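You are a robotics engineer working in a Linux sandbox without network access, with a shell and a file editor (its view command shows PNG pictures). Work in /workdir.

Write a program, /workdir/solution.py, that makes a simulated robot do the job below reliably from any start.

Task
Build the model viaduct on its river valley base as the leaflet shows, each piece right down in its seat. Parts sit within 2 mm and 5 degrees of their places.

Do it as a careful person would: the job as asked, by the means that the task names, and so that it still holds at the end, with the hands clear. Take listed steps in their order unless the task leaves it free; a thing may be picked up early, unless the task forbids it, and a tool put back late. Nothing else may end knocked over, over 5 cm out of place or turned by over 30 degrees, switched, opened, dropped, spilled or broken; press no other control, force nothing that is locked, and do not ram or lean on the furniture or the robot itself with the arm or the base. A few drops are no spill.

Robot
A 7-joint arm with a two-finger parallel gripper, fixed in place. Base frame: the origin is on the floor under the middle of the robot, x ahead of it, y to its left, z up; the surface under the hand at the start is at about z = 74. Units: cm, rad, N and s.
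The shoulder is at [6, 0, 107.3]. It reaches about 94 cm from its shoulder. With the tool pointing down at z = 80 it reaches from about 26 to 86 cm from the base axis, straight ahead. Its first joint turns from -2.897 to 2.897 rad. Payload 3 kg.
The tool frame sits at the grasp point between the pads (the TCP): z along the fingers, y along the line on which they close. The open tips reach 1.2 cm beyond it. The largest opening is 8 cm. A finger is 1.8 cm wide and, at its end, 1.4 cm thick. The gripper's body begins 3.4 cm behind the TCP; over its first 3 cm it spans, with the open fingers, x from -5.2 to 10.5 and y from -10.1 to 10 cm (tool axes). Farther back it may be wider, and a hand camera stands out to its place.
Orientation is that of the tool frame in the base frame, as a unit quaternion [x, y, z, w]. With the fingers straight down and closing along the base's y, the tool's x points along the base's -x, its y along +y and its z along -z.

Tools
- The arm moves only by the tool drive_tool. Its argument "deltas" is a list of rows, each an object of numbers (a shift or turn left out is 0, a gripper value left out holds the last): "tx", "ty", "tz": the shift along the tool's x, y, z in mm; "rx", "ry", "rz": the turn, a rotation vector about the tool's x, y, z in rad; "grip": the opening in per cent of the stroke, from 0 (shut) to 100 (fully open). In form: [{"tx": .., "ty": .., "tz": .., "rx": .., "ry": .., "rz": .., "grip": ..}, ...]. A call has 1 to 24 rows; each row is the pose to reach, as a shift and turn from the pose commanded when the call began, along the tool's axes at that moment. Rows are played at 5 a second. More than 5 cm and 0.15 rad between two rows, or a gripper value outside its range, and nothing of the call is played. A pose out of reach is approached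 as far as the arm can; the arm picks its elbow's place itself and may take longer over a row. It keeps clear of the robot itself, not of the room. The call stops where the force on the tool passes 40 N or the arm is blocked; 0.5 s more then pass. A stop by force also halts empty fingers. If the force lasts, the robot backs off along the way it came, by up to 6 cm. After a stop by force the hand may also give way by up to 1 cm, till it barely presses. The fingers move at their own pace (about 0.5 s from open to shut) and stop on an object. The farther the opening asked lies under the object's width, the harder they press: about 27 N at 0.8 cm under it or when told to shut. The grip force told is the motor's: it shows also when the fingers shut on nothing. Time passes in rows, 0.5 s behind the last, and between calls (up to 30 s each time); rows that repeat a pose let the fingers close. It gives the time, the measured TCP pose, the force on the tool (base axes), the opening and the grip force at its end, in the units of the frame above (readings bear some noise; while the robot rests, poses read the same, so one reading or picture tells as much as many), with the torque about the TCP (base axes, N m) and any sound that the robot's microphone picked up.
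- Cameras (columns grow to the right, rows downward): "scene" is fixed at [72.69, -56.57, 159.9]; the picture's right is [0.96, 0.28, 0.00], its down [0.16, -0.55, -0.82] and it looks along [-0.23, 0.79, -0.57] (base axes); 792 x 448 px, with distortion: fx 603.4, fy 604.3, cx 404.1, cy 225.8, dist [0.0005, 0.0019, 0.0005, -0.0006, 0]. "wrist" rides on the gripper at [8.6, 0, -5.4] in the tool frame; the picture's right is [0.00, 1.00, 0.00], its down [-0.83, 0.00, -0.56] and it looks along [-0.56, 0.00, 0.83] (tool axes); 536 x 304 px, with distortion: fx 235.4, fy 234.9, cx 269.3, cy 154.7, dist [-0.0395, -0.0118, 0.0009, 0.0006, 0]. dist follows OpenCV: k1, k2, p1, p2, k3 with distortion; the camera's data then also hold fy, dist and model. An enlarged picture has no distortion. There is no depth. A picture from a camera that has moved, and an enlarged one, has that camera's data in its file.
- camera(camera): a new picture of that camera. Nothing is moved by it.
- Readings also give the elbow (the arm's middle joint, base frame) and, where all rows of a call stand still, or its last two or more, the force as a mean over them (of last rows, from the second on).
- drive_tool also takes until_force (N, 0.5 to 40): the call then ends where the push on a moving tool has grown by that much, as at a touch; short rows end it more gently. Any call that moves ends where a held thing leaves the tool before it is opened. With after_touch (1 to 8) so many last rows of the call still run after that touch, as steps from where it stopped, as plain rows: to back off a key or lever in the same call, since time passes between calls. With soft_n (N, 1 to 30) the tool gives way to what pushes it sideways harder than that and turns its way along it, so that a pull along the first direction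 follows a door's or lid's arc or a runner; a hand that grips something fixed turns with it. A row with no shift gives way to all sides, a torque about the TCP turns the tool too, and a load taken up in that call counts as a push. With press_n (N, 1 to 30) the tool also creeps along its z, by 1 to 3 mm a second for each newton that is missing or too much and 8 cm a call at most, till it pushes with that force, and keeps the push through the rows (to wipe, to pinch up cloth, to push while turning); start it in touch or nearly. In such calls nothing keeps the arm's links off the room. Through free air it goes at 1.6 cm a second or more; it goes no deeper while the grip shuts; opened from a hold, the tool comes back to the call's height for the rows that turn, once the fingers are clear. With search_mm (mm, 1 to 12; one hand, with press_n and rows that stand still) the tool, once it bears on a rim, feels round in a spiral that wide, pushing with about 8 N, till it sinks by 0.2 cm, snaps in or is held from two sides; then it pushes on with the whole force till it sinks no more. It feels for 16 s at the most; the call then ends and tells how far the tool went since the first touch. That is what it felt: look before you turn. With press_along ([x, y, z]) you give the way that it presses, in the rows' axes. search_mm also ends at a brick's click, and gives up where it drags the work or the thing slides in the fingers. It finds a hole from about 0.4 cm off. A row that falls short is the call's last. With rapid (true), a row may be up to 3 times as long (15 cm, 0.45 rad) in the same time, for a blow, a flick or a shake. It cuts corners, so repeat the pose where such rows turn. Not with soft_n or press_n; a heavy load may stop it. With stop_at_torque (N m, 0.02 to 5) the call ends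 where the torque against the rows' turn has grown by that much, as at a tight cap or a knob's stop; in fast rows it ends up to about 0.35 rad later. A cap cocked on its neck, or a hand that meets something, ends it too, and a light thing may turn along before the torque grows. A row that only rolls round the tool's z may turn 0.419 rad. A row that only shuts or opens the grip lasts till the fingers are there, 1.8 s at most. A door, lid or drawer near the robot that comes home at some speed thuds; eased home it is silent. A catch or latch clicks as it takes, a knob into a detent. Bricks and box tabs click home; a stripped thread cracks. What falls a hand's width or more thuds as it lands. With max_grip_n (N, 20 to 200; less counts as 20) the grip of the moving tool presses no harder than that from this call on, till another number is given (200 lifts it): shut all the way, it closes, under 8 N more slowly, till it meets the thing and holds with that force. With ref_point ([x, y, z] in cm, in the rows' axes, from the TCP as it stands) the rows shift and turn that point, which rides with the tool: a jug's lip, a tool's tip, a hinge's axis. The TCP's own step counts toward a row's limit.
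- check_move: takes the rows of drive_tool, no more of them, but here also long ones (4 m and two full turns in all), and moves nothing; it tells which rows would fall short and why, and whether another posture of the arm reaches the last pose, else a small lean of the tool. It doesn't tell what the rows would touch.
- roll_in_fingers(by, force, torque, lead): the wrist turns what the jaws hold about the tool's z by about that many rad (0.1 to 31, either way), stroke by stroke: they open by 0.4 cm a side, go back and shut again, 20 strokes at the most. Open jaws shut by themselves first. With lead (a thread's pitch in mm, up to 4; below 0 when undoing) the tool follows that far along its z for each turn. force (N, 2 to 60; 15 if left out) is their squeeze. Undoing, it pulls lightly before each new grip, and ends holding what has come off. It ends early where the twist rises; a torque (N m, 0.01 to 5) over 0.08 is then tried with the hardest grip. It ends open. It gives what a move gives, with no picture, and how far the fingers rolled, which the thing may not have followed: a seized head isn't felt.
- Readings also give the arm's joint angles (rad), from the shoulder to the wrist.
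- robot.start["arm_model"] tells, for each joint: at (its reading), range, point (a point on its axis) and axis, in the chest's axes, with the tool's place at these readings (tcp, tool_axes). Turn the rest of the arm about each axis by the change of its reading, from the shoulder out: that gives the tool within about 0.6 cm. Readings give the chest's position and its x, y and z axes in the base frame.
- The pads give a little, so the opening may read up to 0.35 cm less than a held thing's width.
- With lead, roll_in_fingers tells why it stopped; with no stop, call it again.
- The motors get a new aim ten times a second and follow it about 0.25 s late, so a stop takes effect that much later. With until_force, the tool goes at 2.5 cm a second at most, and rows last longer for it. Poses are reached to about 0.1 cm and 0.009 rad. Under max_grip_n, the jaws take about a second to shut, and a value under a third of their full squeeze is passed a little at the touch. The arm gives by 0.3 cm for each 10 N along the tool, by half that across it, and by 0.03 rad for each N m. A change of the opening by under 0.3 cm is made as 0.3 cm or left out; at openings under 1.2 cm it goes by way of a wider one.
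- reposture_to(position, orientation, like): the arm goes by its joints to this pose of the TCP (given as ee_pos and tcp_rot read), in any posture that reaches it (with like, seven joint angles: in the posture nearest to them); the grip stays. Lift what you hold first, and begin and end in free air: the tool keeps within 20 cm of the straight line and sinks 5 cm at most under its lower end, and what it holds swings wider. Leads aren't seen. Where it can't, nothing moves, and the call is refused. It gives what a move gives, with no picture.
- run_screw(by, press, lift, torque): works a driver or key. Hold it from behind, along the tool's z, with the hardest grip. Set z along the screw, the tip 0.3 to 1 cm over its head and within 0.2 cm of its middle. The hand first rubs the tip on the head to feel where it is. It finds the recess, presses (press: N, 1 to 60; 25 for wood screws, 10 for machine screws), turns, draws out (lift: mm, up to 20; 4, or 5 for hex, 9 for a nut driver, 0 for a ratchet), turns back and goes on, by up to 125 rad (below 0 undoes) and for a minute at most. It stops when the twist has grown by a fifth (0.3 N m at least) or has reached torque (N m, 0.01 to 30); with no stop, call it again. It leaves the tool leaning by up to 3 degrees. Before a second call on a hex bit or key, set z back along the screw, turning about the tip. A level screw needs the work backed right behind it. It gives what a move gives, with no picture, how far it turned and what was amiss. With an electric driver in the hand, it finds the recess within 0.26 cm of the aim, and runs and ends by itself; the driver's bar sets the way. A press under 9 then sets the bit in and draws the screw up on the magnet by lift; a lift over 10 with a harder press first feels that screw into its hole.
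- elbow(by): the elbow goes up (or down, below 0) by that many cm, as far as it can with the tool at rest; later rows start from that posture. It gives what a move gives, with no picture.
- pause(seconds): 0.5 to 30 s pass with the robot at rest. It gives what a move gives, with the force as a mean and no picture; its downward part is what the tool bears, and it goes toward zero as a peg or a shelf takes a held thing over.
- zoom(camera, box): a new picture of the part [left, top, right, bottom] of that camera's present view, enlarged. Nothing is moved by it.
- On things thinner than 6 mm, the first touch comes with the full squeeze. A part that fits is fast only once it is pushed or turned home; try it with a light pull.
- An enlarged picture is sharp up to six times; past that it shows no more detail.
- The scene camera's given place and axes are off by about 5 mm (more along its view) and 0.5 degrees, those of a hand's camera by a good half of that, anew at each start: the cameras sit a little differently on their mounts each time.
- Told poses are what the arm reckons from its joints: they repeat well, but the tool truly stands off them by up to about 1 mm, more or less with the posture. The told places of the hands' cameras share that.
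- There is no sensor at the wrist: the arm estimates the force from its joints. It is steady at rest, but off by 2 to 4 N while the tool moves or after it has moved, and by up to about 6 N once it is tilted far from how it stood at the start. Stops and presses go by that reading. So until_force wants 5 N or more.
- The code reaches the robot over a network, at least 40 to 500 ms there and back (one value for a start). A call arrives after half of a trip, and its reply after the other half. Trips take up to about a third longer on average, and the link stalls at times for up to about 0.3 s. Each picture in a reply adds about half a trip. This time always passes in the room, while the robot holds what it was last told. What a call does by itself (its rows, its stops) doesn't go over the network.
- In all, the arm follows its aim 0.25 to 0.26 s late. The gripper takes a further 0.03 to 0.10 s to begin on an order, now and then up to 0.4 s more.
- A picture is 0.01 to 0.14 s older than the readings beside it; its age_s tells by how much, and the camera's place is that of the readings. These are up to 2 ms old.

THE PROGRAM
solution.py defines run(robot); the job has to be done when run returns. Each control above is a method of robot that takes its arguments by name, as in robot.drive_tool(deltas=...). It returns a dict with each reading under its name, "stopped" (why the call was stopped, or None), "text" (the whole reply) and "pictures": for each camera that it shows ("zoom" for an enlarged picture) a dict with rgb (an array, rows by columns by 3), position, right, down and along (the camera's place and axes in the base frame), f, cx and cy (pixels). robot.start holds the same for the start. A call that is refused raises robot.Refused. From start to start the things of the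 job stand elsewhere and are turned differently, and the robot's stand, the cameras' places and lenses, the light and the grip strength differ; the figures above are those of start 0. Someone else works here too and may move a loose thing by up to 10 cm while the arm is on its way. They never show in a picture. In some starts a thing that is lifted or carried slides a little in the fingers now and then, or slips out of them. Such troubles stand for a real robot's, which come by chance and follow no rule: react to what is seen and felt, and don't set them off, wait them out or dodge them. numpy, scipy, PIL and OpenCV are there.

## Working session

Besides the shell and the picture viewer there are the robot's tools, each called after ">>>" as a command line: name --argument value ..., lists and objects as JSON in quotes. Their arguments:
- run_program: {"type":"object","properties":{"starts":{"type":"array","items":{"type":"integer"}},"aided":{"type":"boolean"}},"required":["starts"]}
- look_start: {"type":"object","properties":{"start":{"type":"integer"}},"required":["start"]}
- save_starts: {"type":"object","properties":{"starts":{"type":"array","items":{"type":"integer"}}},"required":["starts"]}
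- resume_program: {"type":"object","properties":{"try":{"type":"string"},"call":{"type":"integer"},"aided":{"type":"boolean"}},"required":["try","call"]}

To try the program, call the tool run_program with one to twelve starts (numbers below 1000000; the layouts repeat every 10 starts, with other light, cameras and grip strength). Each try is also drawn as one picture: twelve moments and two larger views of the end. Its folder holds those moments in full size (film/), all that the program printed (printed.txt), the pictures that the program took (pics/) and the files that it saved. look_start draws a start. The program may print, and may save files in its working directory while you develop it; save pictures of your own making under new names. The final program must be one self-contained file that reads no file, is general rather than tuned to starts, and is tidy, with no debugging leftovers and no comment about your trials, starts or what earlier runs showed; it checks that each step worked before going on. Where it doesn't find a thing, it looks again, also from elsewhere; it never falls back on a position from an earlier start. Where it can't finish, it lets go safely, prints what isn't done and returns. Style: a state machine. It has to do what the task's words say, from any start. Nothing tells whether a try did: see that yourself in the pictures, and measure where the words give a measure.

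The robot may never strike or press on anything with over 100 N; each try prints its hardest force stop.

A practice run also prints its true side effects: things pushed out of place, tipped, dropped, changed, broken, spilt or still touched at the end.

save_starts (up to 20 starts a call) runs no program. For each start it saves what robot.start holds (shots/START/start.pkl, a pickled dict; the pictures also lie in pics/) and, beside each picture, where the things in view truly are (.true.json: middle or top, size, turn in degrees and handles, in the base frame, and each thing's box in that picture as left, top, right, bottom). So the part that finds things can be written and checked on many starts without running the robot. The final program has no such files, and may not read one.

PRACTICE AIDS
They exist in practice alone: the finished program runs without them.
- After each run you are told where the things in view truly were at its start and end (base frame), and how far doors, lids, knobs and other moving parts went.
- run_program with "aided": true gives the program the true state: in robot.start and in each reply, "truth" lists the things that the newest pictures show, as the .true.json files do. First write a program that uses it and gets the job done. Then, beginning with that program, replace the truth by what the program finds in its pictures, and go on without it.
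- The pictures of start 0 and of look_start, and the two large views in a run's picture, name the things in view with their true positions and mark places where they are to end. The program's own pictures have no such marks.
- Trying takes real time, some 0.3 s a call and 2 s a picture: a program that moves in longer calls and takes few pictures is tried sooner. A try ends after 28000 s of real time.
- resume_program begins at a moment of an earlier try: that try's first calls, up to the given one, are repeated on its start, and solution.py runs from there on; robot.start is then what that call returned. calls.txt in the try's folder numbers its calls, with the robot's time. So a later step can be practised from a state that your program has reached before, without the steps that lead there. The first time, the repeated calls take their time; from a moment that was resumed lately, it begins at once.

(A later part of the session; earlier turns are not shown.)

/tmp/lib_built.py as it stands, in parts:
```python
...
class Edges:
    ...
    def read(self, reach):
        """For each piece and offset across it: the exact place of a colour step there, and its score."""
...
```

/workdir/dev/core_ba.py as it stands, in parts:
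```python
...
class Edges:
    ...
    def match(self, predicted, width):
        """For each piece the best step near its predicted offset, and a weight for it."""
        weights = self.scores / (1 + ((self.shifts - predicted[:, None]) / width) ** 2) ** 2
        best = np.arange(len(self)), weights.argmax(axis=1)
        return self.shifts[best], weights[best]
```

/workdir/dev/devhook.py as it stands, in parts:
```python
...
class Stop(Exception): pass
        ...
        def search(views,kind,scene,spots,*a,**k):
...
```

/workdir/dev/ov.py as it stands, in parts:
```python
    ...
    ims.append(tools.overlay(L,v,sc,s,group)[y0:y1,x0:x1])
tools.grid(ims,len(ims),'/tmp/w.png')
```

>>> run_program --starts '[100,101,102,103,104,105,106,107,108,109,110,111]'

```text
start 100: the program ran to its end; ended at 1311 s after 512 calls; force stops 0; side effects: none; picture: runs/040_start100/film.png
truly, at the start (base frame, cm): river valley base middle [45.3, 58.7, 76.2], turned -52.0 degrees; pier footing middle [53.0, 22.7, 76.1], turned -39.0 degrees; viaduct pier middle [61.0, 29.5, 77.6], turned -39.0 degrees; viaduct abutment middle [66.6, 37.8, 81.9], turned -39.0 degrees; pier footing middle [57.8, 18.8, 76.1], turned -39.0 degrees; viaduct pier middle [67.2, 24.5, 77.6], turned -39.0 degrees; viaduct abutment middle [73.8, 32.0, 81.9], turned -39.0 degrees; viaduct arch middle [4.5, 73.5, 77.9], turned -59.0 degrees; viaduct arch middle [13.5, 78.8, 77.9], turned -59.0 degrees; viaduct arch middle [22.4, 84.1, 77.9], turned -59.0 degrees; ballasted track middle [29.0, 43.1, 75.2], turned -45.0 degrees; brick parapet middle [22.8, 56.7, 76.0], turned -45.0 degrees; brick parapet middle [32.7, 46.8, 76.0], turned -45.0 degrees; brick parapet middle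 [42.6, 36.9, 76.0], turned -45.0 degrees; brick parapet middle [25.3, 59.3, 76.0], turned -45.0 degrees; brick parapet middle [35.2, 49.4, 76.0], turned -45.0 degrees
truly, at the end (base frame, cm): river valley base middle [45.3, 58.7, 76.2], turned -52.0 degrees; pier footing middle [43.5, 64.1, 76.9], turned -52.0 degrees; viaduct pier middle [43.5, 64.1, 80.6], turned -52.0 degrees; viaduct abutment middle [36.1, 73.5, 84.9], turned 128.0 degrees; pier footing middle [50.2, 55.7, 76.9], turned 129.0 degrees; viaduct pier middle [50.2, 55.7, 80.6], turned -51.0 degrees; viaduct abutment middle [57.6, 46.3, 84.9], turned -52.0 degrees; viaduct arch middle [40.2, 68.4, 86.4], turned -52.0 degrees; viaduct arch middle [53.6, 51.4, 86.4], turned -52.0 degrees; viaduct arch middle [46.9, 59.9, 86.4], turned -52.0 degrees; ballasted track middle [46.9, 59.9, 90.3], turned -52.0 degrees; brick parapet middle [42.0, 69.8, 90.5], turned -52.0 degrees; brick parapet middle [48.7, 61.3, 90.5], turned -52.0 degrees; brick parapet middle [38.4, 66.9, 90.5], turned -52.0 degrees; brick parapet middle [55.4, 52.8, 90.5], turned -52.0 degrees; brick parapet middle [37.2, 59.7, 77.3], turned -48.0 degrees
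Trouble: the parapet could not be gripped.
built 14 calls 512 clock 1311 real 2399 (drop 13/18 z83); 1:the pier footing slipped out; (drop 1/24 z94); 5:the abutment slipped out; 5:the part keeps moving; 5:the part keeps moving; (drop 9/14 z98); 13:the parapet slipped out; 14:the part keeps moving; 14:the parapet could not be gripped; 14:the parapet could not be gripped; 14:the parapet could not be gripped; 14:the parapet could not be gripped; 14:the parapet could not be gripped; 14:the parapet has moved

start 101: the program ran to its end; ended at 964 s after 371 calls; force stops 0; side effects: none; picture: runs/040_start101/film.png
truly, at the start (base frame, cm): river valley base middle [44.2, 58.6, 76.2], turned -50.0 degrees; pier footing middle [51.0, 24.0, 76.1], turned -44.0 degrees; viaduct pier middle [59.6, 30.0, 77.6], turned -44.0 degrees; viaduct abutment middle [66.0, 37.8, 81.9], turned -44.0 degrees; pier footing middle [55.5, 19.7, 76.1], turned -44.0 degrees; viaduct pier middle [65.4, 24.5, 77.6], turned -44.0 degrees; viaduct abutment middle [72.6, 31.4, 81.9], turned -44.0 degrees; viaduct arch middle [5.2, 72.2, 77.9], turned -54.0 degrees; viaduct arch middle [13.6, 78.4, 77.9], turned -54.0 degrees; viaduct arch middle [22.0, 84.6, 77.9], turned -54.0 degrees; ballasted track middle [29.5, 41.9, 75.2], turned -45.0 degrees; brick parapet middle [23.2, 55.5, 76.0], turned -45.0 degrees; brick parapet middle [33.1, 45.6, 76.0], turned -45.0 degrees; brick parapet middle [43.0, 35.7, 76.0], turned -45.0 degrees; brick parapet middle [25.8, 58.0, 76.0], turned -45.0 degrees; brick parapet middle [35.7, 48.1, 76.0], turned -45.0 degrees
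truly, at the end (base frame, cm): river valley base middle [44.2, 58.6, 76.2], turned -50.0 degrees; pier footing middle [42.2, 64.1, 76.9], turned -50.0 degrees; viaduct pier middle [42.2, 64.1, 80.6], turned -50.0 degrees; viaduct abutment middle [34.6, 73.2, 84.9], turned 130.0 degrees; pier footing middle [49.2, 55.7, 76.9], turned -50.0 degrees; viaduct pier middle [49.2, 55.7, 80.6], turned -50.0 degrees; viaduct abutment middle [56.8, 46.6, 84.9], turned -50.0 degrees; viaduct arch middle [38.8, 68.2, 86.4], turned -50.0 degrees; viaduct arch middle [52.6, 51.6, 86.4], turned -50.0 degrees; viaduct arch middle [45.7, 59.9, 86.4], turned -50.0 degrees; ballasted track middle [42.6, 56.3, 78.2], turned -50.0 degrees; brick parapet middle [23.2, 55.5, 76.0], turned -45.0 degrees; brick parapet middle [33.1, 45.6, 76.0], turned -45.0 degrees; brick parapet middle [43.0, 35.7, 76.0], turned -45.0 degrees; brick parapet middle [25.8, 58.0, 76.0], turned -45.0 degrees; brick parapet middle [35.7, 48.1, 76.0], turned -45.0 degrees
Trouble: no track can be taken.
built 9 calls 371 clock 963 real 1934 (drop 4/18 z85); 1:the pier footing slipped out; (drop 8/12 z96); 9:the track slipped out; 9:the track is not where it was; 9:the track is not where it was; 9:the track is not where it was; 9:no track can be taken

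start 102: the program ran to its end; ended at 896 s after 361 calls; force stops 0; side effects: none; picture: runs/040_start102/film.png
truly, at the start (base frame, cm): river valley base middle [44.6, 60.1, 76.2], turned -41.0 degrees; pier footing middle [50.1, 22.7, 76.1], turned -42.0 degrees; viaduct pier middle [58.5, 28.9, 77.6], turned -42.0 degrees; viaduct abutment middle [64.6, 36.9, 81.9], turned -42.0 degrees; pier footing middle [54.7, 18.5, 76.1], turned -42.0 degrees; viaduct pier middle [64.4, 23.5, 77.6], turned -42.0 degrees; viaduct abutment middle [71.4, 30.7, 81.9], turned -42.0 degrees; viaduct arch middle [6.4, 68.5, 77.9], turned -40.0 degrees; viaduct arch middle [13.1, 76.4, 77.9], turned -40.0 degrees; viaduct arch middle [19.9, 84.4, 77.9], turned -40.0 degrees; ballasted track middle [29.4, 42.0, 75.2], turned -39.0 degrees; brick parapet middle [21.7, 54.9, 76.0], turned -39.0 degrees; brick parapet middle [32.6, 46.1, 76.0], turned -39.0 degrees; brick parapet middle [43.5, 37.3, 76.0], turned -39.0 degrees; brick parapet middle [24.0, 57.7, 76.0], turned -39.0 degrees; brick parapet middle [34.9, 48.9, 76.0], turned -39.0 degrees
truly, at the end (base frame, cm): river valley base middle [44.6, 60.1, 76.2], turned -41.0 degrees; pier footing middle [41.8, 65.1, 76.9], turned -41.0 degrees; viaduct pier middle [41.8, 65.2, 80.6], turned -41.0 degrees; viaduct abutment middle [32.8, 72.9, 84.9], turned 139.0 degrees; pier footing middle [50.0, 58.1, 76.9], turned -41.0 degrees; viaduct pier middle [50.0, 58.1, 80.6], turned -41.0 degrees; viaduct abutment middle [59.0, 50.2, 84.9], turned -41.0 degrees; viaduct arch middle [37.7, 68.7, 86.4], turned -41.0 degrees; viaduct arch middle [45.9, 61.6, 86.4], turned -41.0 degrees; viaduct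 arch middle [54.1, 54.5, 86.4], turned -41.0 degrees; ballasted track middle [29.2, 41.8, 75.2], turned -39.0 degrees; brick parapet middle [21.7, 54.9, 76.0], turned -39.0 degrees; brick parapet middle [32.6, 46.1, 76.0], turned -39.0 degrees; brick parapet middle [43.5, 37.3, 76.0], turned -39.0 degrees; brick parapet middle [24.0, 57.7, 76.0], turned -39.0 degrees; brick parapet middle [34.9, 48.9, 76.0], turned -39.0 degrees
Trouble: the way is blocked.
Trouble: no track can be taken.
built 9 calls 361 clock 895 real 2094 (drop 7/19 z96); 3:the pier slipped out; (drop 6/34 z93); 7:the arch slipped out; 7:the way is blocked; 7:the way is blocked; 7:the way is blocked; 7:the part keeps moving; (drop 2/14 z84); 9:the track slipped out; 9:no track can be taken

start 103: the program ran to its end; ended at 767 s after 389 calls; force stops 0; side effects: none; picture: runs/040_start103/film.png
truly, at the start (base frame, cm): river valley base middle [44.4, 58.6, 76.2], turned -47.0 degrees; pier footing middle [52.0, 26.1, 76.1], turned -48.0 degrees; viaduct pier middle [61.0, 31.5, 77.6], turned -48.0 degrees; viaduct abutment middle [67.9, 38.7, 81.9], turned -48.0 degrees; pier footing middle [56.1, 21.5, 76.1], turned -48.0 degrees; viaduct pier middle [66.3, 25.5, 77.6], turned -48.0 degrees; viaduct abutment middle [74.1, 31.9, 81.9], turned -48.0 degrees; viaduct arch middle [4.7, 70.9, 77.9], turned -48.0 degrees; viaduct arch middle [12.4, 77.9, 77.9], turned -48.0 degrees; viaduct arch middle [20.1, 84.9, 77.9], turned -48.0 degrees; ballasted track middle [29.3, 43.7, 75.2], turned -46.0 degrees; brick parapet middle [23.4, 57.5, 76.0], turned -46.0 degrees; brick parapet middle [33.1, 47.3, 76.0], turned -46.0 degrees; brick parapet middle [42.8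, 37.2, 76.0], turned -46.0 degrees; brick parapet middle [26.1, 59.9, 76.0], turned -46.0 degrees; brick parapet middle [35.7, 49.8, 76.0], turned -46.0 degrees
truly, at the end (base frame, cm): river valley base middle [44.4, 58.6, 76.2], turned -47.0 degrees; pier footing middle [42.2, 63.9, 76.9], turned -47.0 degrees; viaduct pier middle [42.3, 63.9, 80.6], turned -47.0 degrees; viaduct abutment middle [34.2, 72.6, 84.9], turned 133.0 degrees; pier footing middle [49.6, 56.0, 76.9], turned -47.0 degrees; viaduct pier middle [49.6, 56.0, 80.6], turned -47.0 degrees; viaduct abutment middle [57.7, 47.2, 84.9], turned -47.0 degrees; viaduct arch middle [38.6, 67.8, 86.4], turned -47.0 degrees; viaduct arch middle [53.3, 52.0, 86.4], turned -47.0 degrees; viaduct arch middle [45.9, 59.9, 86.4], turned -47.0 degrees; ballasted track middle [45.9, 60.0, 90.3], turned -47.0 degrees; brick parapet middle [22.0, 54.8, 74.9], turned -54.0 degrees; brick parapet middle [55.0, 53.5, 90.5], turned -47.0 degrees; brick parapet middle [36.9, 66.3, 90.5], turned -47.0 degrees; brick parapet middle [40.3, 69.4, 90.5], turned -47.0 degrees; brick parapet middle [47.7, 61.5, 90.5], turned -47.0 degrees
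Trouble: no parapet can be taken.
built 15 calls 389 clock 766 real 1642 (drop 4/36 z103); 5:the abutment slipped out; (drop 2/17 z93); 7:the arch slipped out; (drop 4/13 z92); 10:the parapet slipped out; 15:no parapet can be taken

start 104: the program ran to its end; ended at 760 s after 302 calls; force stops 0; side effects: none; picture: runs/040_start104/film.png
truly, at the start (base frame, cm): river valley base middle [45.0, 59.3, 76.2], turned -50.0 degrees; pier footing middle [52.2, 21.7, 76.1], turned -36.0 degrees; viaduct pier middle [59.9, 28.9, 77.6], turned -36.0 degrees; viaduct abutment middle [65.2, 37.4, 81.9], turned -36.0 degrees; pier footing middle [57.3, 18.1, 76.1], turned -36.0 degrees; viaduct pier middle [66.4, 24.2, 77.6], turned -36.0 degrees; viaduct abutment middle [72.6, 32.0, 81.9], turned -36.0 degrees; viaduct arch middle [0.8, 75.9, 77.9], turned -63.0 degrees; viaduct arch middle [10.1, 80.6, 77.9], turned -63.0 degrees; viaduct arch middle [19.3, 85.4, 77.9], turned -63.0 degrees; ballasted track middle [28.1, 43.9, 75.2], turned -49.0 degrees; brick parapet middle [22.8, 57.8, 76.0], turned -49.0 degrees; brick parapet middle [32.0, 47.3, 76.0], turned -49.0 degrees; brick parapet middle [41.2, 36.7, 76.0], turned -49.0 degrees; brick parapet middle [25.5, 60.2, 76.0], turned -49.0 degrees; brick parapet middle [34.7, 49.6, 76.0], turned -49.0 degrees
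truly, at the end (base frame, cm): river valley base middle [45.0, 59.3, 76.2], turned -50.0 degrees; pier footing middle [43.1, 64.8, 76.9], turned -50.0 degrees; viaduct pier middle [43.1, 64.8, 80.6], turned -50.0 degrees; viaduct abutment middle [35.5, 73.9, 84.9], turned 130.0 degrees; pier footing middle [50.1, 56.5, 76.9], turned -50.0 degrees; viaduct pier middle [50.1, 56.5, 80.6], turned -50.0 degrees; viaduct abutment middle [57.7, 47.4, 84.9], turned -50.0 degrees; viaduct arch middle [28.6, 55.0, 78.8], turned 32.0 degrees; viaduct arch middle [39.7, 68.9, 86.4], turned -50.0 degrees; viaduct arch middle [53.5, 52.4, 86.4], turned -50.0 degrees; ballasted track middle [28.1, 43.8, 75.2], turned -49.0 degrees; brick parapet middle [21.3, 56.7, 75.2], turned -48.0 degrees; brick parapet middle [32.1, 47.2, 76.0], turned -48.0 degrees; brick parapet middle [41.2, 36.7, 76.0], turned -49.0 degrees; brick parapet middle [24.1, 59.8, 75.4], turned -49.0 degrees; brick parapet middle [34.7, 49.6, 76.0], turned -49.0 degrees
Trouble: no arch can be taken.
built 8 calls 302 clock 759 real 1816 (drop 1/16 z81); 0:the pier footing slipped out; 0:the pier footing slipped out; 0:the pier footing slipped out; (drop 4/19 z85); 1:the pier footing slipped out; (drop 9/19 z98); 6:the arch slipped out; 8:no arch can be taken

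start 105: the program ran to its end; ended at 151 s after 52 calls; force stops 0; side effects: none; picture: runs/040_start105/film.png
truly, at the start (base frame, cm): river valley base middle [45.1, 57.9, 76.2], turned -40.0 degrees; pier footing middle [51.9, 25.2, 76.1], turned -46.0 degrees; viaduct pier middle [60.7, 31.0, 77.6], turned -46.0 degrees; viaduct abutment middle [67.3, 38.5, 81.9], turned -46.0 degrees; pier footing middle [56.2, 20.8, 76.1], turned -46.0 degrees; viaduct pier middle [66.2, 25.3, 77.6], turned -46.0 degrees; viaduct abutment middle [73.7, 32.0, 81.9], turned -46.0 degrees; viaduct arch middle [7.0, 73.6, 77.9], turned -54.0 degrees; viaduct arch middle [15.3, 79.7, 77.9], turned -54.0 degrees; viaduct arch middle [23.7, 85.9, 77.9], turned -54.0 degrees; ballasted track middle [28.0, 43.3, 75.2], turned -46.0 degrees; brick parapet middle [21.9, 57.0, 76.0], turned -46.0 degrees; brick parapet middle [31.7, 47.0, 76.0], turned -46.0 degrees; brick parapet middle [41.5, 37.0, 76.0], turned -46.0 degrees; brick parapet middle [24.5, 59.5, 76.0], turned -46.0 degrees; brick parapet middle [34.3, 49.5, 76.0], turned -46.0 degrees
truly, at the end (base frame, cm): river valley base middle [45.1, 57.9, 76.2], turned -40.0 degrees; pier footing middle [42.2, 56.6, 77.0], turned 140.0 degrees; viaduct pier middle [60.7, 31.0, 77.6], turned -46.0 degrees; viaduct abutment middle [67.3, 38.5, 81.9], turned -46.0 degrees; pier footing middle [42.2, 62.9, 76.9], turned -40.0 degrees; viaduct pier middle [66.2, 25.3, 77.6], turned -46.0 degrees; viaduct abutment middle [73.7, 32.0, 81.9], turned -46.0 degrees; viaduct arch middle [7.0, 73.6, 77.9], turned -54.0 degrees; viaduct arch middle [15.3, 79.7, 77.9], turned -54.0 degrees; viaduct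 arch middle [23.7, 85.9, 77.9], turned -54.0 degrees; ballasted track middle [28.0, 43.3, 75.2], turned -46.0 degrees; brick parapet middle [21.9, 57.0, 76.0], turned -46.0 degrees; brick parapet middle [31.7, 47.0, 76.0], turned -46.0 degrees; brick parapet middle [41.5, 37.0, 76.0], turned -46.0 degrees; brick parapet middle [24.5, 59.5, 76.0], turned -46.0 degrees; brick parapet middle [34.3, 49.5, 76.0], turned -46.0 degrees
Trouble: no pier footing can be taken.
built 1 calls 52 clock 150 real 430 (drop 11/15 z83); 0:the pier footing slipped out; 1:no pier footing can be taken

start 106: the program ran to its end; ended at 542 s after 258 calls; force stops 0; side effects: none; picture: runs/040_start106/film.png
truly, at the start (base frame, cm): river valley base middle [44.6, 59.4, 76.2], turned -41.0 degrees; pier footing middle [49.9, 24.9, 76.1], turned -47.0 degrees; viaduct pier middle [58.8, 30.4, 77.6], turned -47.0 degrees; viaduct abutment middle [65.6, 37.8, 81.9], turned -47.0 degrees; pier footing middle [54.1, 20.3, 76.1], turned -47.0 degrees; viaduct pier middle [64.3, 24.5, 77.6], turned -47.0 degrees; viaduct abutment middle [71.9, 31.1, 81.9], turned -47.0 degrees; viaduct arch middle [6.7, 72.3, 77.9], turned -50.0 degrees; viaduct arch middle [14.6, 79.0, 77.9], turned -50.0 degrees; viaduct arch middle [22.6, 85.8, 77.9], turned -50.0 degrees; ballasted track middle [29.0, 43.1, 75.2], turned -45.0 degrees; brick parapet middle [22.8, 56.7, 76.0], turned -45.0 degrees; brick parapet middle [32.7, 46.8, 76.0], turned -45.0 degrees; brick parapet middle [42.6, 36.9, 76.0], turned -45.0 degrees; brick parapet middle [25.3, 59.3, 76.0], turned -45.0 degrees; brick parapet middle [35.2, 49.4, 76.0], turned -45.0 degrees
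truly, at the end (base frame, cm): river valley base middle [44.6, 59.5, 76.2], turned -41.0 degrees; pier footing middle [41.9, 64.5, 76.9], turned -42.0 degrees; viaduct pier middle [41.9, 64.5, 80.6], turned -42.0 degrees; viaduct abutment middle [32.9, 72.4, 84.9], turned 139.0 degrees; pier footing middle [50.0, 57.4, 76.9], turned -41.0 degrees; viaduct pier middle [50.0, 57.4, 80.6], turned -41.0 degrees; viaduct abutment middle [58.9, 49.5, 84.9], turned -41.0 degrees; viaduct arch middle [37.8, 68.1, 86.4], turned -41.0 degrees; viaduct arch middle [46.0, 60.9, 86.4], turned -41.0 degrees; viaduct arch middle [54.1, 53.8, 86.4], turned 139.0 degrees; ballasted track middle [30.6, 44.9, 75.2], turned -45.0 degrees; brick parapet middle [22.8, 56.7, 76.0], turned -45.0 degrees; brick parapet middle [32.7, 46.8, 76.0], turned -45.0 degrees; brick parapet middle [42.6, 36.9, 76.0], turned -45.0 degrees; brick parapet middle [25.3, 59.3, 76.0], turned -45.0 degrees; brick parapet middle [35.2, 49.4, 76.0], turned -45.0 degrees
Trouble: no track can be taken.
built 9 calls 258 clock 542 real 1191 (drop 6/17 z104); 4:the abutment slipped out; 7:the arch slipped out; (drop 3/12 z90); 9:the track slipped out; 9:no track can be taken

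start 107: the program ran to its end; ended at 190 s after 63 calls; force stops 0; side effects: none; picture: runs/040_start107/film.png
truly, at the start (base frame, cm): river valley base middle [45.9, 58.3, 76.2], turned -40.0 degrees; pier footing middle [52.1, 25.2, 76.1], turned -45.0 degrees; viaduct pier middle [60.8, 31.1, 77.6], turned -45.0 degrees; viaduct abutment middle [67.3, 38.7, 81.9], turned -45.0 degrees; pier footing middle [56.5, 20.9, 76.1], turned -45.0 degrees; viaduct pier middle [66.5, 25.5, 77.6], turned -45.0 degrees; viaduct abutment middle [73.8, 32.2, 81.9], turned -45.0 degrees; viaduct arch middle [7.5, 69.0, 77.9], turned -47.0 degrees; viaduct arch middle [15.1, 76.1, 77.9], turned -47.0 degrees; viaduct arch middle [22.7, 83.2, 77.9], turned -47.0 degrees; ballasted track middle [29.9, 41.8, 75.2], turned -44.0 degrees; brick parapet middle [23.4, 55.2, 76.0], turned -44.0 degrees; brick parapet middle [33.5, 45.5, 76.0], turned -44.0 degrees; brick parapet middle [43.6, 35.8, 76.0], turned -44.0 degrees; brick parapet middle [25.9, 57.8, 76.0], turned -44.0 degrees; brick parapet middle [36.0, 48.1, 76.0], turned -44.0 degrees
truly, at the end (base frame, cm): river valley base middle [45.9, 58.3, 76.2], turned -40.0 degrees; pier footing middle [43.2, 47.5, 75.5], turned -135.0 degrees; viaduct pier middle [60.8, 31.1, 77.6], turned -45.0 degrees; viaduct abutment middle [67.3, 38.7, 81.9], turned -45.0 degrees; pier footing middle [43.0, 63.3, 76.9], turned -40.0 degrees; viaduct pier middle [66.5, 25.5, 77.6], turned -45.0 degrees; viaduct abutment middle [73.8, 32.2, 81.9], turned -45.0 degrees; viaduct arch middle [7.5, 69.0, 77.9], turned -47.0 degrees; viaduct arch middle [15.1, 76.1, 77.9], turned -47.0 degrees; viaduct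 arch middle [22.7, 83.2, 77.9], turned -47.0 degrees; ballasted track middle [29.9, 41.8, 75.2], turned -44.0 degrees; brick parapet middle [23.4, 55.2, 76.0], turned -44.0 degrees; brick parapet middle [33.5, 45.5, 76.0], turned -44.0 degrees; brick parapet middle [43.6, 35.8, 76.0], turned -44.0 degrees; brick parapet middle [25.9, 57.8, 76.0], turned -44.0 degrees; brick parapet middle [36.0, 48.1, 76.0], turned -44.0 degrees
Trouble: no pier footing can be taken.
built 1 calls 63 clock 189 real 508 (drop 8/15 z83); 0:the pier footing slipped out; 1:no pier footing can be taken

start 108: the program ran to its end; ended at 448 s after 172 calls; force stops 0; side effects: none; picture: runs/040_start108/film.png
truly, at the start (base frame, cm): river valley base middle [44.8, 58.1, 76.2], turned -43.0 degrees; pier footing middle [51.8, 24.3, 76.1], turned -44.0 degrees; viaduct pier middle [60.3, 30.4, 77.6], turned -44.0 degrees; viaduct abutment middle [66.7, 38.1, 81.9], turned -44.0 degrees; pier footing middle [56.3, 20.0, 76.1], turned -44.0 degrees; viaduct pier middle [66.1, 24.8, 77.6], turned -44.0 degrees; viaduct abutment middle [73.3, 31.8, 81.9], turned -44.0 degrees; viaduct arch middle [4.8, 70.7, 77.9], turned -50.0 degrees; viaduct arch middle [12.8, 77.4, 77.9], turned -50.0 degrees; viaduct arch middle [20.8, 84.1, 77.9], turned -50.0 degrees; ballasted track middle [28.9, 44.8, 75.2], turned -45.0 degrees; brick parapet middle [22.6, 58.3, 76.0], turned -45.0 degrees; brick parapet middle [32.6, 48.5, 76.0], turned -45.0 degrees; brick parapet middle [42.6, 38.6, 76.0], turned -45.0 degrees; brick parapet middle [25.1, 60.8, 76.0], turned -45.0 degrees; brick parapet middle [35.1, 51.0, 76.0], turned -45.0 degrees
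truly, at the end (base frame, cm): river valley base middle [44.8, 58.1, 76.2], turned -43.0 degrees; pier footing middle [42.2, 63.2, 76.9], turned -43.0 degrees; viaduct pier middle [42.2, 63.3, 80.6], turned -43.0 degrees; viaduct abutment middle [89.9, 55.2, 76.3], turned -163.0 degrees; pier footing middle [50.1, 55.9, 76.9], turned -43.0 degrees; viaduct pier middle [50.2, 55.9, 80.6], turned -43.0 degrees; viaduct abutment middle [58.8, 47.8, 84.9], turned -43.0 degrees; viaduct arch middle [4.8, 70.7, 77.9], turned -50.0 degrees; viaduct arch middle [12.8, 77.4, 77.9], turned -50.0 degrees; viaduct arch middle [20.8, 84.1, 77.9], turned -50.0 degrees; ballasted track middle [28.9, 44.8, 75.2], turned -45.0 degrees; brick parapet middle [22.6, 58.3, 76.0], turned -45.0 degrees; brick parapet middle [32.6, 48.5, 76.0], turned -45.0 degrees; brick parapet middle [42.6, 38.6, 76.0], turned -45.0 degrees; brick parapet middle [25.1, 60.8, 76.0], turned -45.0 degrees; brick parapet middle [35.1, 51.0, 76.0], turned -45.0 degrees
Trouble: no abutment can be taken.
built 5 calls 172 clock 448 real 1187 (drop 5/18 z88); 2:the pier slipped out; (drop 12/36 z107); 5:the abutment slipped out; 5:no abutment can be taken

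start 109: the program ran to its end; ended at 503 s after 246 calls; force stops 0; side effects: none; picture: runs/040_start109/film.png
truly, at the start (base frame, cm): river valley base middle [42.9, 57.8, 76.2], turned -44.0 degrees; pier footing middle [52.4, 25.2, 76.1], turned -43.0 degrees; viaduct pier middle [60.8, 31.4, 77.6], turned -43.0 degrees; viaduct abutment middle [67.0, 39.3, 81.9], turned -43.0 degrees; pier footing middle [56.9, 21.0, 76.1], turned -43.0 degrees; viaduct pier middle [66.7, 26.0, 77.6], turned -43.0 degrees; viaduct abutment middle [73.8, 33.1, 81.9], turned -43.0 degrees; viaduct arch middle [6.6, 71.8, 77.9], turned -53.0 degrees; viaduct arch middle [14.9, 78.1, 77.9], turned -53.0 degrees; viaduct arch middle [23.1, 84.4, 77.9], turned -53.0 degrees; ballasted track middle [29.0, 43.1, 75.2], turned -45.0 degrees; brick parapet middle [22.8, 56.7, 76.0], turned -45.0 degrees; brick parapet middle [32.7, 46.8, 76.0], turned -45.0 degrees; brick parapet middle [42.6, 36.9, 76.0], turned -45.0 degrees; brick parapet middle [25.3, 59.3, 76.0], turned -45.0 degrees; brick parapet middle [35.2, 49.4, 76.0], turned -45.0 degrees
truly, at the end (base frame, cm): 
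Trouble: no arch can be taken.
built 8 calls 246 clock 503 real 1328 (drop 2/18 z88); 3:the pier slipped out; (drop 7/16 z101); 7:the arch slipped out; (drop 13/18 z101); 8:the arch slipped out; 8:no arch can be taken

start 110: the program ran to its end; ended at 674 s after 257 calls; force stops 0; side effects: none; picture: runs/040_start110/film.png
truly, at the start (base frame, cm): river valley base middle [45.3, 58.7, 76.2], turned -52.0 degrees; pier footing middle [53.0, 22.7, 76.1], turned -39.0 degrees; viaduct pier middle [61.0, 29.5, 77.6], turned -39.0 degrees; viaduct abutment middle [66.6, 37.8, 81.9], turned -39.0 degrees; pier footing middle [57.8, 18.8, 76.1], turned -39.0 degrees; viaduct pier middle [67.2, 24.5, 77.6], turned -39.0 degrees; viaduct abutment middle [73.8, 32.0, 81.9], turned -39.0 degrees; viaduct arch middle [4.5, 73.5, 77.9], turned -59.0 degrees; viaduct arch middle [13.5, 78.8, 77.9], turned -59.0 degrees; viaduct arch middle [22.4, 84.1, 77.9], turned -59.0 degrees; ballasted track middle [29.0, 43.1, 75.2], turned -45.0 degrees; brick parapet middle [22.8, 56.7, 76.0], turned -45.0 degrees; brick parapet middle [32.7, 46.8, 76.0], turned -45.0 degrees; brick parapet middle [42.6, 36.9, 76.0], turned -45.0 degrees; brick parapet middle [25.3, 59.3, 76.0], turned -45.0 degrees; brick parapet middle [35.2, 49.4, 76.0], turned -45.0 degrees
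truly, at the end (base frame, cm): river valley base middle [45.3, 58.7, 76.2], turned -52.0 degrees; pier footing middle [43.5, 64.1, 76.9], turned -52.0 degrees; viaduct pier middle [43.5, 64.2, 80.6], turned -52.0 degrees; viaduct abutment middle [36.1, 73.5, 84.9], turned 129.0 degrees; pier footing middle [50.2, 55.7, 76.9], turned -51.0 degrees; viaduct pier middle [50.2, 55.7, 80.6], turned -51.0 degrees; viaduct abutment middle [57.6, 46.4, 84.9], turned -51.0 degrees; viaduct arch middle [28.3, 54.4, 78.6], turned 35.0 degrees; viaduct arch middle [40.1, 68.4, 86.4], turned -52.0 degrees; viaduct arch middle [26.8, 79.0, 77.6], turned -56.0 degrees; ballasted track middle [28.9, 43.0, 75.2], turned -45.0 degrees; brick parapet middle [21.6, 55.4, 75.3], turned -45.0 degrees; brick parapet middle [32.7, 46.8, 76.0], turned -45.0 degrees; brick parapet middle [42.6, 36.9, 76.0], turned -45.0 degrees; brick parapet middle [25.0, 58.9, 76.1], turned -45.0 degrees; brick parapet middle [35.2, 49.4, 76.0], turned -45.0 degrees
Trouble: no arch can be taken.
built 7 calls 257 clock 674 real 2094 (drop 13/18 z101); 6:the arch slipped out; (drop 8/21 z101); 7:the arch slipped out; 7:no arch can be taken

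start 111: the program ran to its end; ended at 312 s after 84 calls; force stops 0; side effects: none; picture: runs/040_start111/film.png
truly, at the start (base frame, cm): river valley base middle [44.2, 58.6, 76.2], turned -50.0 degrees; pier footing middle [51.0, 24.0, 76.1], turned -44.0 degrees; viaduct pier middle [59.6, 30.0, 77.6], turned -44.0 degrees; viaduct abutment middle [66.0, 37.8, 81.9], turned -44.0 degrees; pier footing middle [55.5, 19.7, 76.1], turned -44.0 degrees; viaduct pier middle [65.4, 24.5, 77.6], turned -44.0 degrees; viaduct abutment middle [72.6, 31.4, 81.9], turned -44.0 degrees; viaduct arch middle [5.2, 72.2, 77.9], turned -54.0 degrees; viaduct arch middle [13.6, 78.4, 77.9], turned -54.0 degrees; viaduct arch middle [22.0, 84.6, 77.9], turned -54.0 degrees; ballasted track middle [29.5, 41.9, 75.2], turned -45.0 degrees; brick parapet middle [23.2, 55.5, 76.0], turned -45.0 degrees; brick parapet middle [33.1, 45.6, 76.0], turned -45.0 degrees; brick parapet middle [43.0, 35.7, 76.0], turned -45.0 degrees; brick parapet middle [25.8, 58.0, 76.0], turned -45.0 degrees; brick parapet middle [35.7, 48.1, 76.0], turned -45.0 degrees
truly, at the end (base frame, cm): river valley base middle [44.2, 58.6, 76.2], turned -50.0 degrees; pier footing middle [47.6, 37.5, 79.0], turned -50.0 degrees; viaduct pier middle [59.6, 30.0, 77.6], turned -44.0 degrees; viaduct abutment middle [66.0, 37.8, 81.9], turned -44.0 degrees; pier footing middle [42.3, 64.0, 76.9], turned -50.0 degrees; viaduct pier middle [65.4, 24.5, 77.6], turned -44.0 degrees; viaduct abutment middle [72.6, 31.4, 81.9], turned -44.0 degrees; viaduct arch middle [5.2, 72.2, 77.9], turned -54.0 degrees; viaduct arch middle [13.6, 78.4, 77.9], turned -54.0 degrees; viaduct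 arch middle [22.0, 84.6, 77.9], turned -54.0 degrees; ballasted track middle [29.5, 41.9, 75.2], turned -45.0 degrees; brick parapet middle [23.2, 55.5, 76.0], turned -45.0 degrees; brick parapet middle [33.1, 45.6, 76.0], turned -45.0 degrees; brick parapet middle [43.0, 35.7, 76.0], turned -45.0 degrees; brick parapet middle [25.8, 58.0, 76.0], turned -45.0 degrees; brick parapet middle [35.7, 48.1, 76.0], turned -45.0 degrees
Trouble: no pier footing can be taken.
built 1 calls 84 clock 311 real 747 0:the pier footing slipped out; 1:no pier footing can be taken
```

```bash
cd /workdir; for s in 100 101 102 103 104 105 106 107 108 109 110 111; do echo "== $s"; grep -E "DROPPED|LOOSE|SETBACK|search .*views=[34]" runs/040_start$s/log.txt | uniq | tail -5 | cut -c1-170; done; ls runs/040_start105 runs/040_start105/film | head -40
```

```text
== 100
   search parapet spots=35949 views=4 (81.1s): [45.87 39.13 75.76]135.2
!! SETBACK the part keeps moving
!! SETBACK the parapet could not be gripped
   search parapet spots=6917 views=3 (14.7s): 
!! SETBACK the parapet has moved
== 101
   search track spots=3096 views=3 (21.9s): 
!! SETBACK the track is not where it was
   search track spots=1304 views=3 (6.7s): [39.71 19.76 73.91]135.8
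   LOOSE track[39.7 19.7 74.6] lie0 up2
!! SETBACK no track can be taken
== 102
   search track spots=3096 views=4 (19.5s): [29.63 41.90 74.53]140.2
   search parapet spots=16936 views=4 (50.3s): 
   search parapet spots=16936 views=3 (29.7s): 
   search parapet spots=35949 views=4 (69.5s): 
!! SETBACK no track can be taken
== 103
DROPPED arch row 2 of 17 [18.7 74.  92.8]
!! SETBACK the arch slipped out
DROPPED parapet row 4 of 13 [26.9 59.9 91.6]
!! SETBACK the parapet slipped out
!! SETBACK no parapet can be taken
== 104
   LOOSE parapet[24.2 59.8 75.0] lie2 up2
   search arch spots=16044 views=4 (90.6s): 
   search parapet spots=35949 views=4 (58.5s): [32.49 47.03 75.62]132.0
   LOOSE parapet[24.1 59.7 75.1] lie2 up2
!! SETBACK no arch can be taken
== 105
DROPPED pier footing row 11 of 15 [42.9 60.8 82.6]
!! SETBACK the pier footing slipped out
   search pier footing spots=3096 views=3 (11.8s): [43.31 55.64 77.04]133.2TILT91
   LOOSE pier fo[42.2 56.6 77.0] lie1 up0
!! SETBACK no pier footing can be taken
== 106
DROPPED track row 3 of 12 [33.8 48.3 89.9]
!! SETBACK the track slipped out
   search track spots=1304 views=3 (34.0s): [30.58 44.96 74.44]134.8
   LOOSE track[30.6 44.9 75.1] lie0 up2
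!! SETBACK no track can be taken
== 107
!! SETBACK the pier footing slipped out
   search pier footing spots=3096 views=3 (10.4s): 
   search pier footing spots=7521 views=4 (21.5s): [43.93 48.19 76.73]-134.3TILT143
   LOOSE pier fo[43.3 47.5 75.5] lie2 up0
!! SETBACK no pier footing can be taken
== 108
   search abutment spots=2536 views=3 (40.9s): 
   search abutment spots=6180 views=4 (53.1s): 
   search abutment spots=6180 views=3 (38.7s): 
   search abutment spots=13040 views=4 (153.8s): 
!! SETBACK no abutment can be taken
== 109
!! SETBACK the arch slipped out
   search arch spots=3096 views=3 (50.6s): 
   search arch spots=7521 views=4 (120.9s): [41.58 80.52 80.62]-153.6TILT179
   LOOSE arch[41.6 80.5 77.3] lie3 up0
!! SETBACK no arch can be taken
== 110
   LOOSE arch[26.8 79.0 77.6] lie0 up4
   search arch spots=16044 views=4 (93.3s): 
   search parapet spots=35949 views=4 (76.3s): [32.65 47.01 75.58]135.3 [49.21 66.27 74.59]128.2
   LOOSE arch[26.8 79.0 77.6] lie0 up3
!! SETBACK no arch can be taken
== 111
   search pier footing spots=7521 views=4 (20.8s): 
   search parapet spots=16936 views=4 (44.9s): [35.72 48.26 75.78]135.2
   search pier footing spots=7521 views=3 (12.3s): 
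   search pier footing spots=16044 views=4 (41.7s): 
!! SETBACK no pier footing can be taken
runs/040_start105:
calls.txt
dbg
film
film.png
log.txt
pics
printed.txt
snap
solution.py

runs/040_start105/film:
00_0s.png
01_13s.png
02_18s.png
03_31s.png
04_66s.png
05_77s.png
06_84s.png
07_96s.png
08_101s.png
09_128s.png
10_139s.png
11_151s.png
```

```bash
cd /workdir; cat > dev/lasts.py <<'E'
"""lasts.py RUN:pattern[:k] ... -> /tmp/w.png ; last search overlay of each"""
import sys,glob,cv2,numpy as np
ims=[]
for a in sys.argv[1:]:
    run,n,view=(a.split(':')+['',''])[:3]
    fs=sorted(glob.glob('/workdir/runs/%s/dbg/*_search.jpg'%run)); p=fs[int(n or -1)]
    im=cv2.imread(p); h,w=im.shape[0]//2,im.shape[1]//2; v=int(view or 0)
    im=im[v//2*h:v//2*h+h,v%2*w:v%2*w+w].copy(); cv2.putText(im,run+' '+p[-14:-11],(4,h-6),0,.5,(0,255,255),1); ims.append(cv2.resize(im,(640,363)))
while len(ims)%2: ims.append(ims[0]*0)
cv2.imwrite('/tmp/w.png',np.vstack([np.hstack(ims[i:i+2]) for i in range(0,len(ims),2)]))
E
python3 dev/lasts.py 040_start100:-1:0 040_start101:-1:0 040_start102:-4:0 040_start104:-3:1 040_start106:-1:1 040_start111:0:0
```

```text
(no output)
```

View /tmp/w.png

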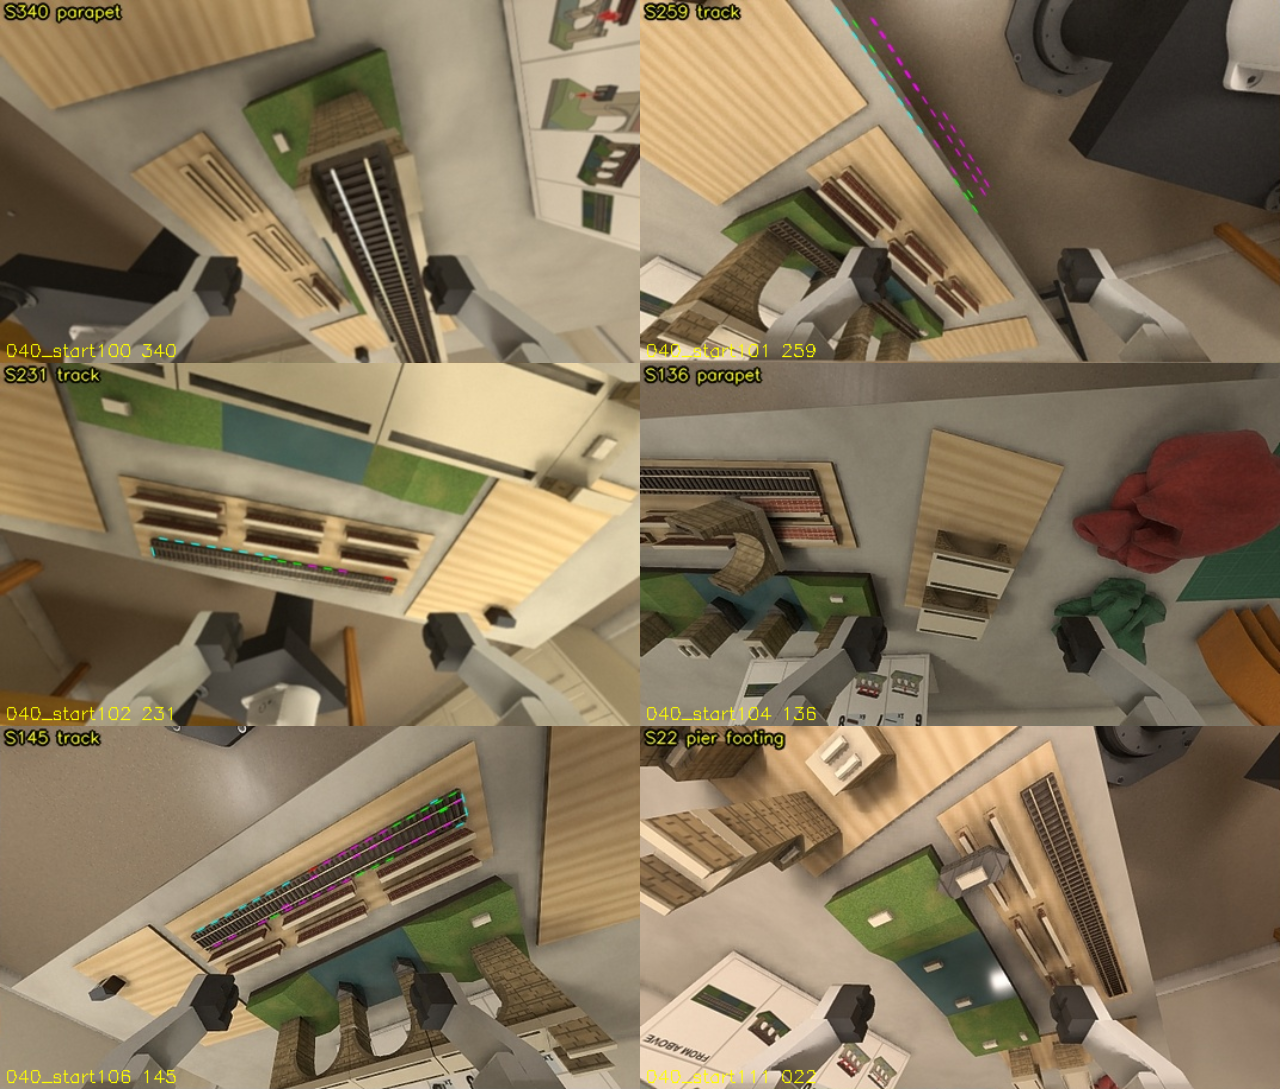

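```bash
cd /workdir; python3 - <<'E'
import glob,re
n=0
for p in sorted(glob.glob('runs/0[234]*/log.txt')):
    L=[l for l in open(p).read().split('\n') if ' miss ' not in l]
    job=''
    for i,l in enumerate(L):
        if l.startswith('APPROACH'): job=l[l.index(']')+2:][:48]; 
        if 'held thing left' in l and 'TEXT' not in l:
            m=re.search(r'n=(\d+).*?-> (\[.*?\]).*row (\d+)',l); st=next(x for x in L[i::-1] if re.match('[A-Z]',x)).split()[0]
            print(p[5:17],job,st,m.group(3),'/',m.group(1),m.group(2))
E
for s in 70 89 104 111 106; do echo $s; grep -E "LOOSE|SETBACK|search .*views=[34]|DROPP" runs/0[34][90]_start$s/log.txt | uniq | head -12| cut -c1-140; done
```

```text
021_start44/ abutment step 5 at [68.17 29.09 74.58] lean 12 o CARRY 4 / 24 [68.12 29.04 94.34]
025_start40/ arch step 8 at [22.49 84.12 74.56] lean 20 open  CARRY 5 / 21 [24.53 80.42 91.42]
030_start51/ pier footing step 1 at [55.52 19.71 74.60] lean  CARRY 10 / 17 [52.73 35.98 84.65]
030_start56/ pier footing step 0 at [49.96 24.86 74.60] lean  CARRY 13 / 16 [42.87 59.02 82.62]
030_start56/ arch step 7 at [60.33 30.18 74.54] lean 0 open [ CARRY 4 / 24 [60.36 30.16 89.35]
038_start67/ abutment step 4 at [74.22 31.82 74.63] lean 0 op CARRY 4 / 20 [74.09 31.85 94.68]
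038_start69/ abutment step 5 at [67.43 38.90 74.59] lean 8 op CARRY 5 / 24 [67.48 38.89 96.98]
039_start70/ arch step 7 at [13.48 78.79 74.57] lean 10 open  CARRY 5 / 24 [13.51 78.68 90.79]
039_start70/ arch step 8 at [22.46 84.07 74.55] lean 20 open  CARRY 4 / 21 [24.58 80.35 89.98]
039_start70/ hut step 16 at [62.86 14.75 74.57] lean 20 open  CARRY 7 / 24 [60.87 18.03 89.72]
039_start89/ pier footing step 1 at [56.93 20.99 74.59] lean  CARRY 5 / 17 [56.76 21.72 84.84]
039_start89/ pier footing step 1 at [56.91 21.03 74.59] lean  CARRY 5 / 17 [56.89 21.33 84.73]
040_start104 pier footing step 0 at [52.34 21.66 74.61] lean  CARRY 4 / 16 [51.39 26.19 81.33]
040_start104 pier footing step 0 at [52.35 21.63 74.58] lean  CARRY 4 / 16 [51.35 26.12 81.27]
040_start106 arch step 7 at [60.28 30.24 74.57] lean 0 open [ CARRY 3 / 3 [60.51 30.32 82.79]
040_start111 pier footing step 0 at [50.99 24.03 74.61] lean  CARRY 9 / 15 [46.34 45.45 82.49]
70
!! SETBACK the arch slipped out
   search arch spots=3096 views=3 (15.1s): [11.54 77.64 77.14]-56.9TILT87
!! SETBACK the arch slipped out
!! SETBACK the hut slipped out
   search hut spots=5140 views=3 (30.6s): 
   search hut spots=12449 views=4 (78.0s): 
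   search hut spots=12449 views=3 (54.8s): 
   search hut spots=26284 views=4 (136.3s): 
!! SETBACK no hut can be taken
   search hut spots=5140 views=3 (21.4s): 
   search hut spots=12449 views=4 (62.7s): 
   search hut spots=12449 views=3 (50.2s): 
89
!! SETBACK the pier footing slipped out
104
DROPPED pier footing row 1 of 16 [51.7 24.  81.3]
!! SETBACK the pier footing slipped out
DROPPED pier footing row 4 of 19 [56.6 22.1 84.9]
!! SETBACK the pier footing slipped out
DROPPED arch row 9 of 19 [22.  71.9 97.7]
!! SETBACK the arch slipped out
   search arch spots=3096 views=3 (34.0s): 
   search parapet spots=6917 views=3 (23.2s): 
   search arch spots=7521 views=4 (83.0s): 
   search parapet spots=16936 views=4 (85.1s): [24.75 60.39 74.99]-47.3TILT90
   LOOSE parapet[24.2 59.8 75.0] lie2 up2
   search arch spots=7521 views=3 (39.9s): 
111
!! SETBACK the pier footing slipped out
   search pier footing spots=3096 views=3 (10.1s): 
   search pier footing spots=7521 views=4 (20.8s): 
   search parapet spots=16936 views=4 (44.9s): [35.72 48.26 75.78]135.2
   search pier footing spots=7521 views=3 (12.3s): 
   search pier footing spots=16044 views=4 (41.7s): 
!! SETBACK no pier footing can be taken
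106
DROPPED abutment row 6 of 17 [ 70.8  32.6 103.6]
!! SETBACK the abutment slipped out
!! SETBACK the arch slipped out
DROPPED track row 3 of 12 [33.8 48.3 89.9]
!! SETBACK the track slipped out
   search track spots=1304 views=3 (34.0s): [30.58 44.96 74.44]134.8
   LOOSE track[30.6 44.9 75.1] lie0 up2
!! SETBACK no track can be taken
```

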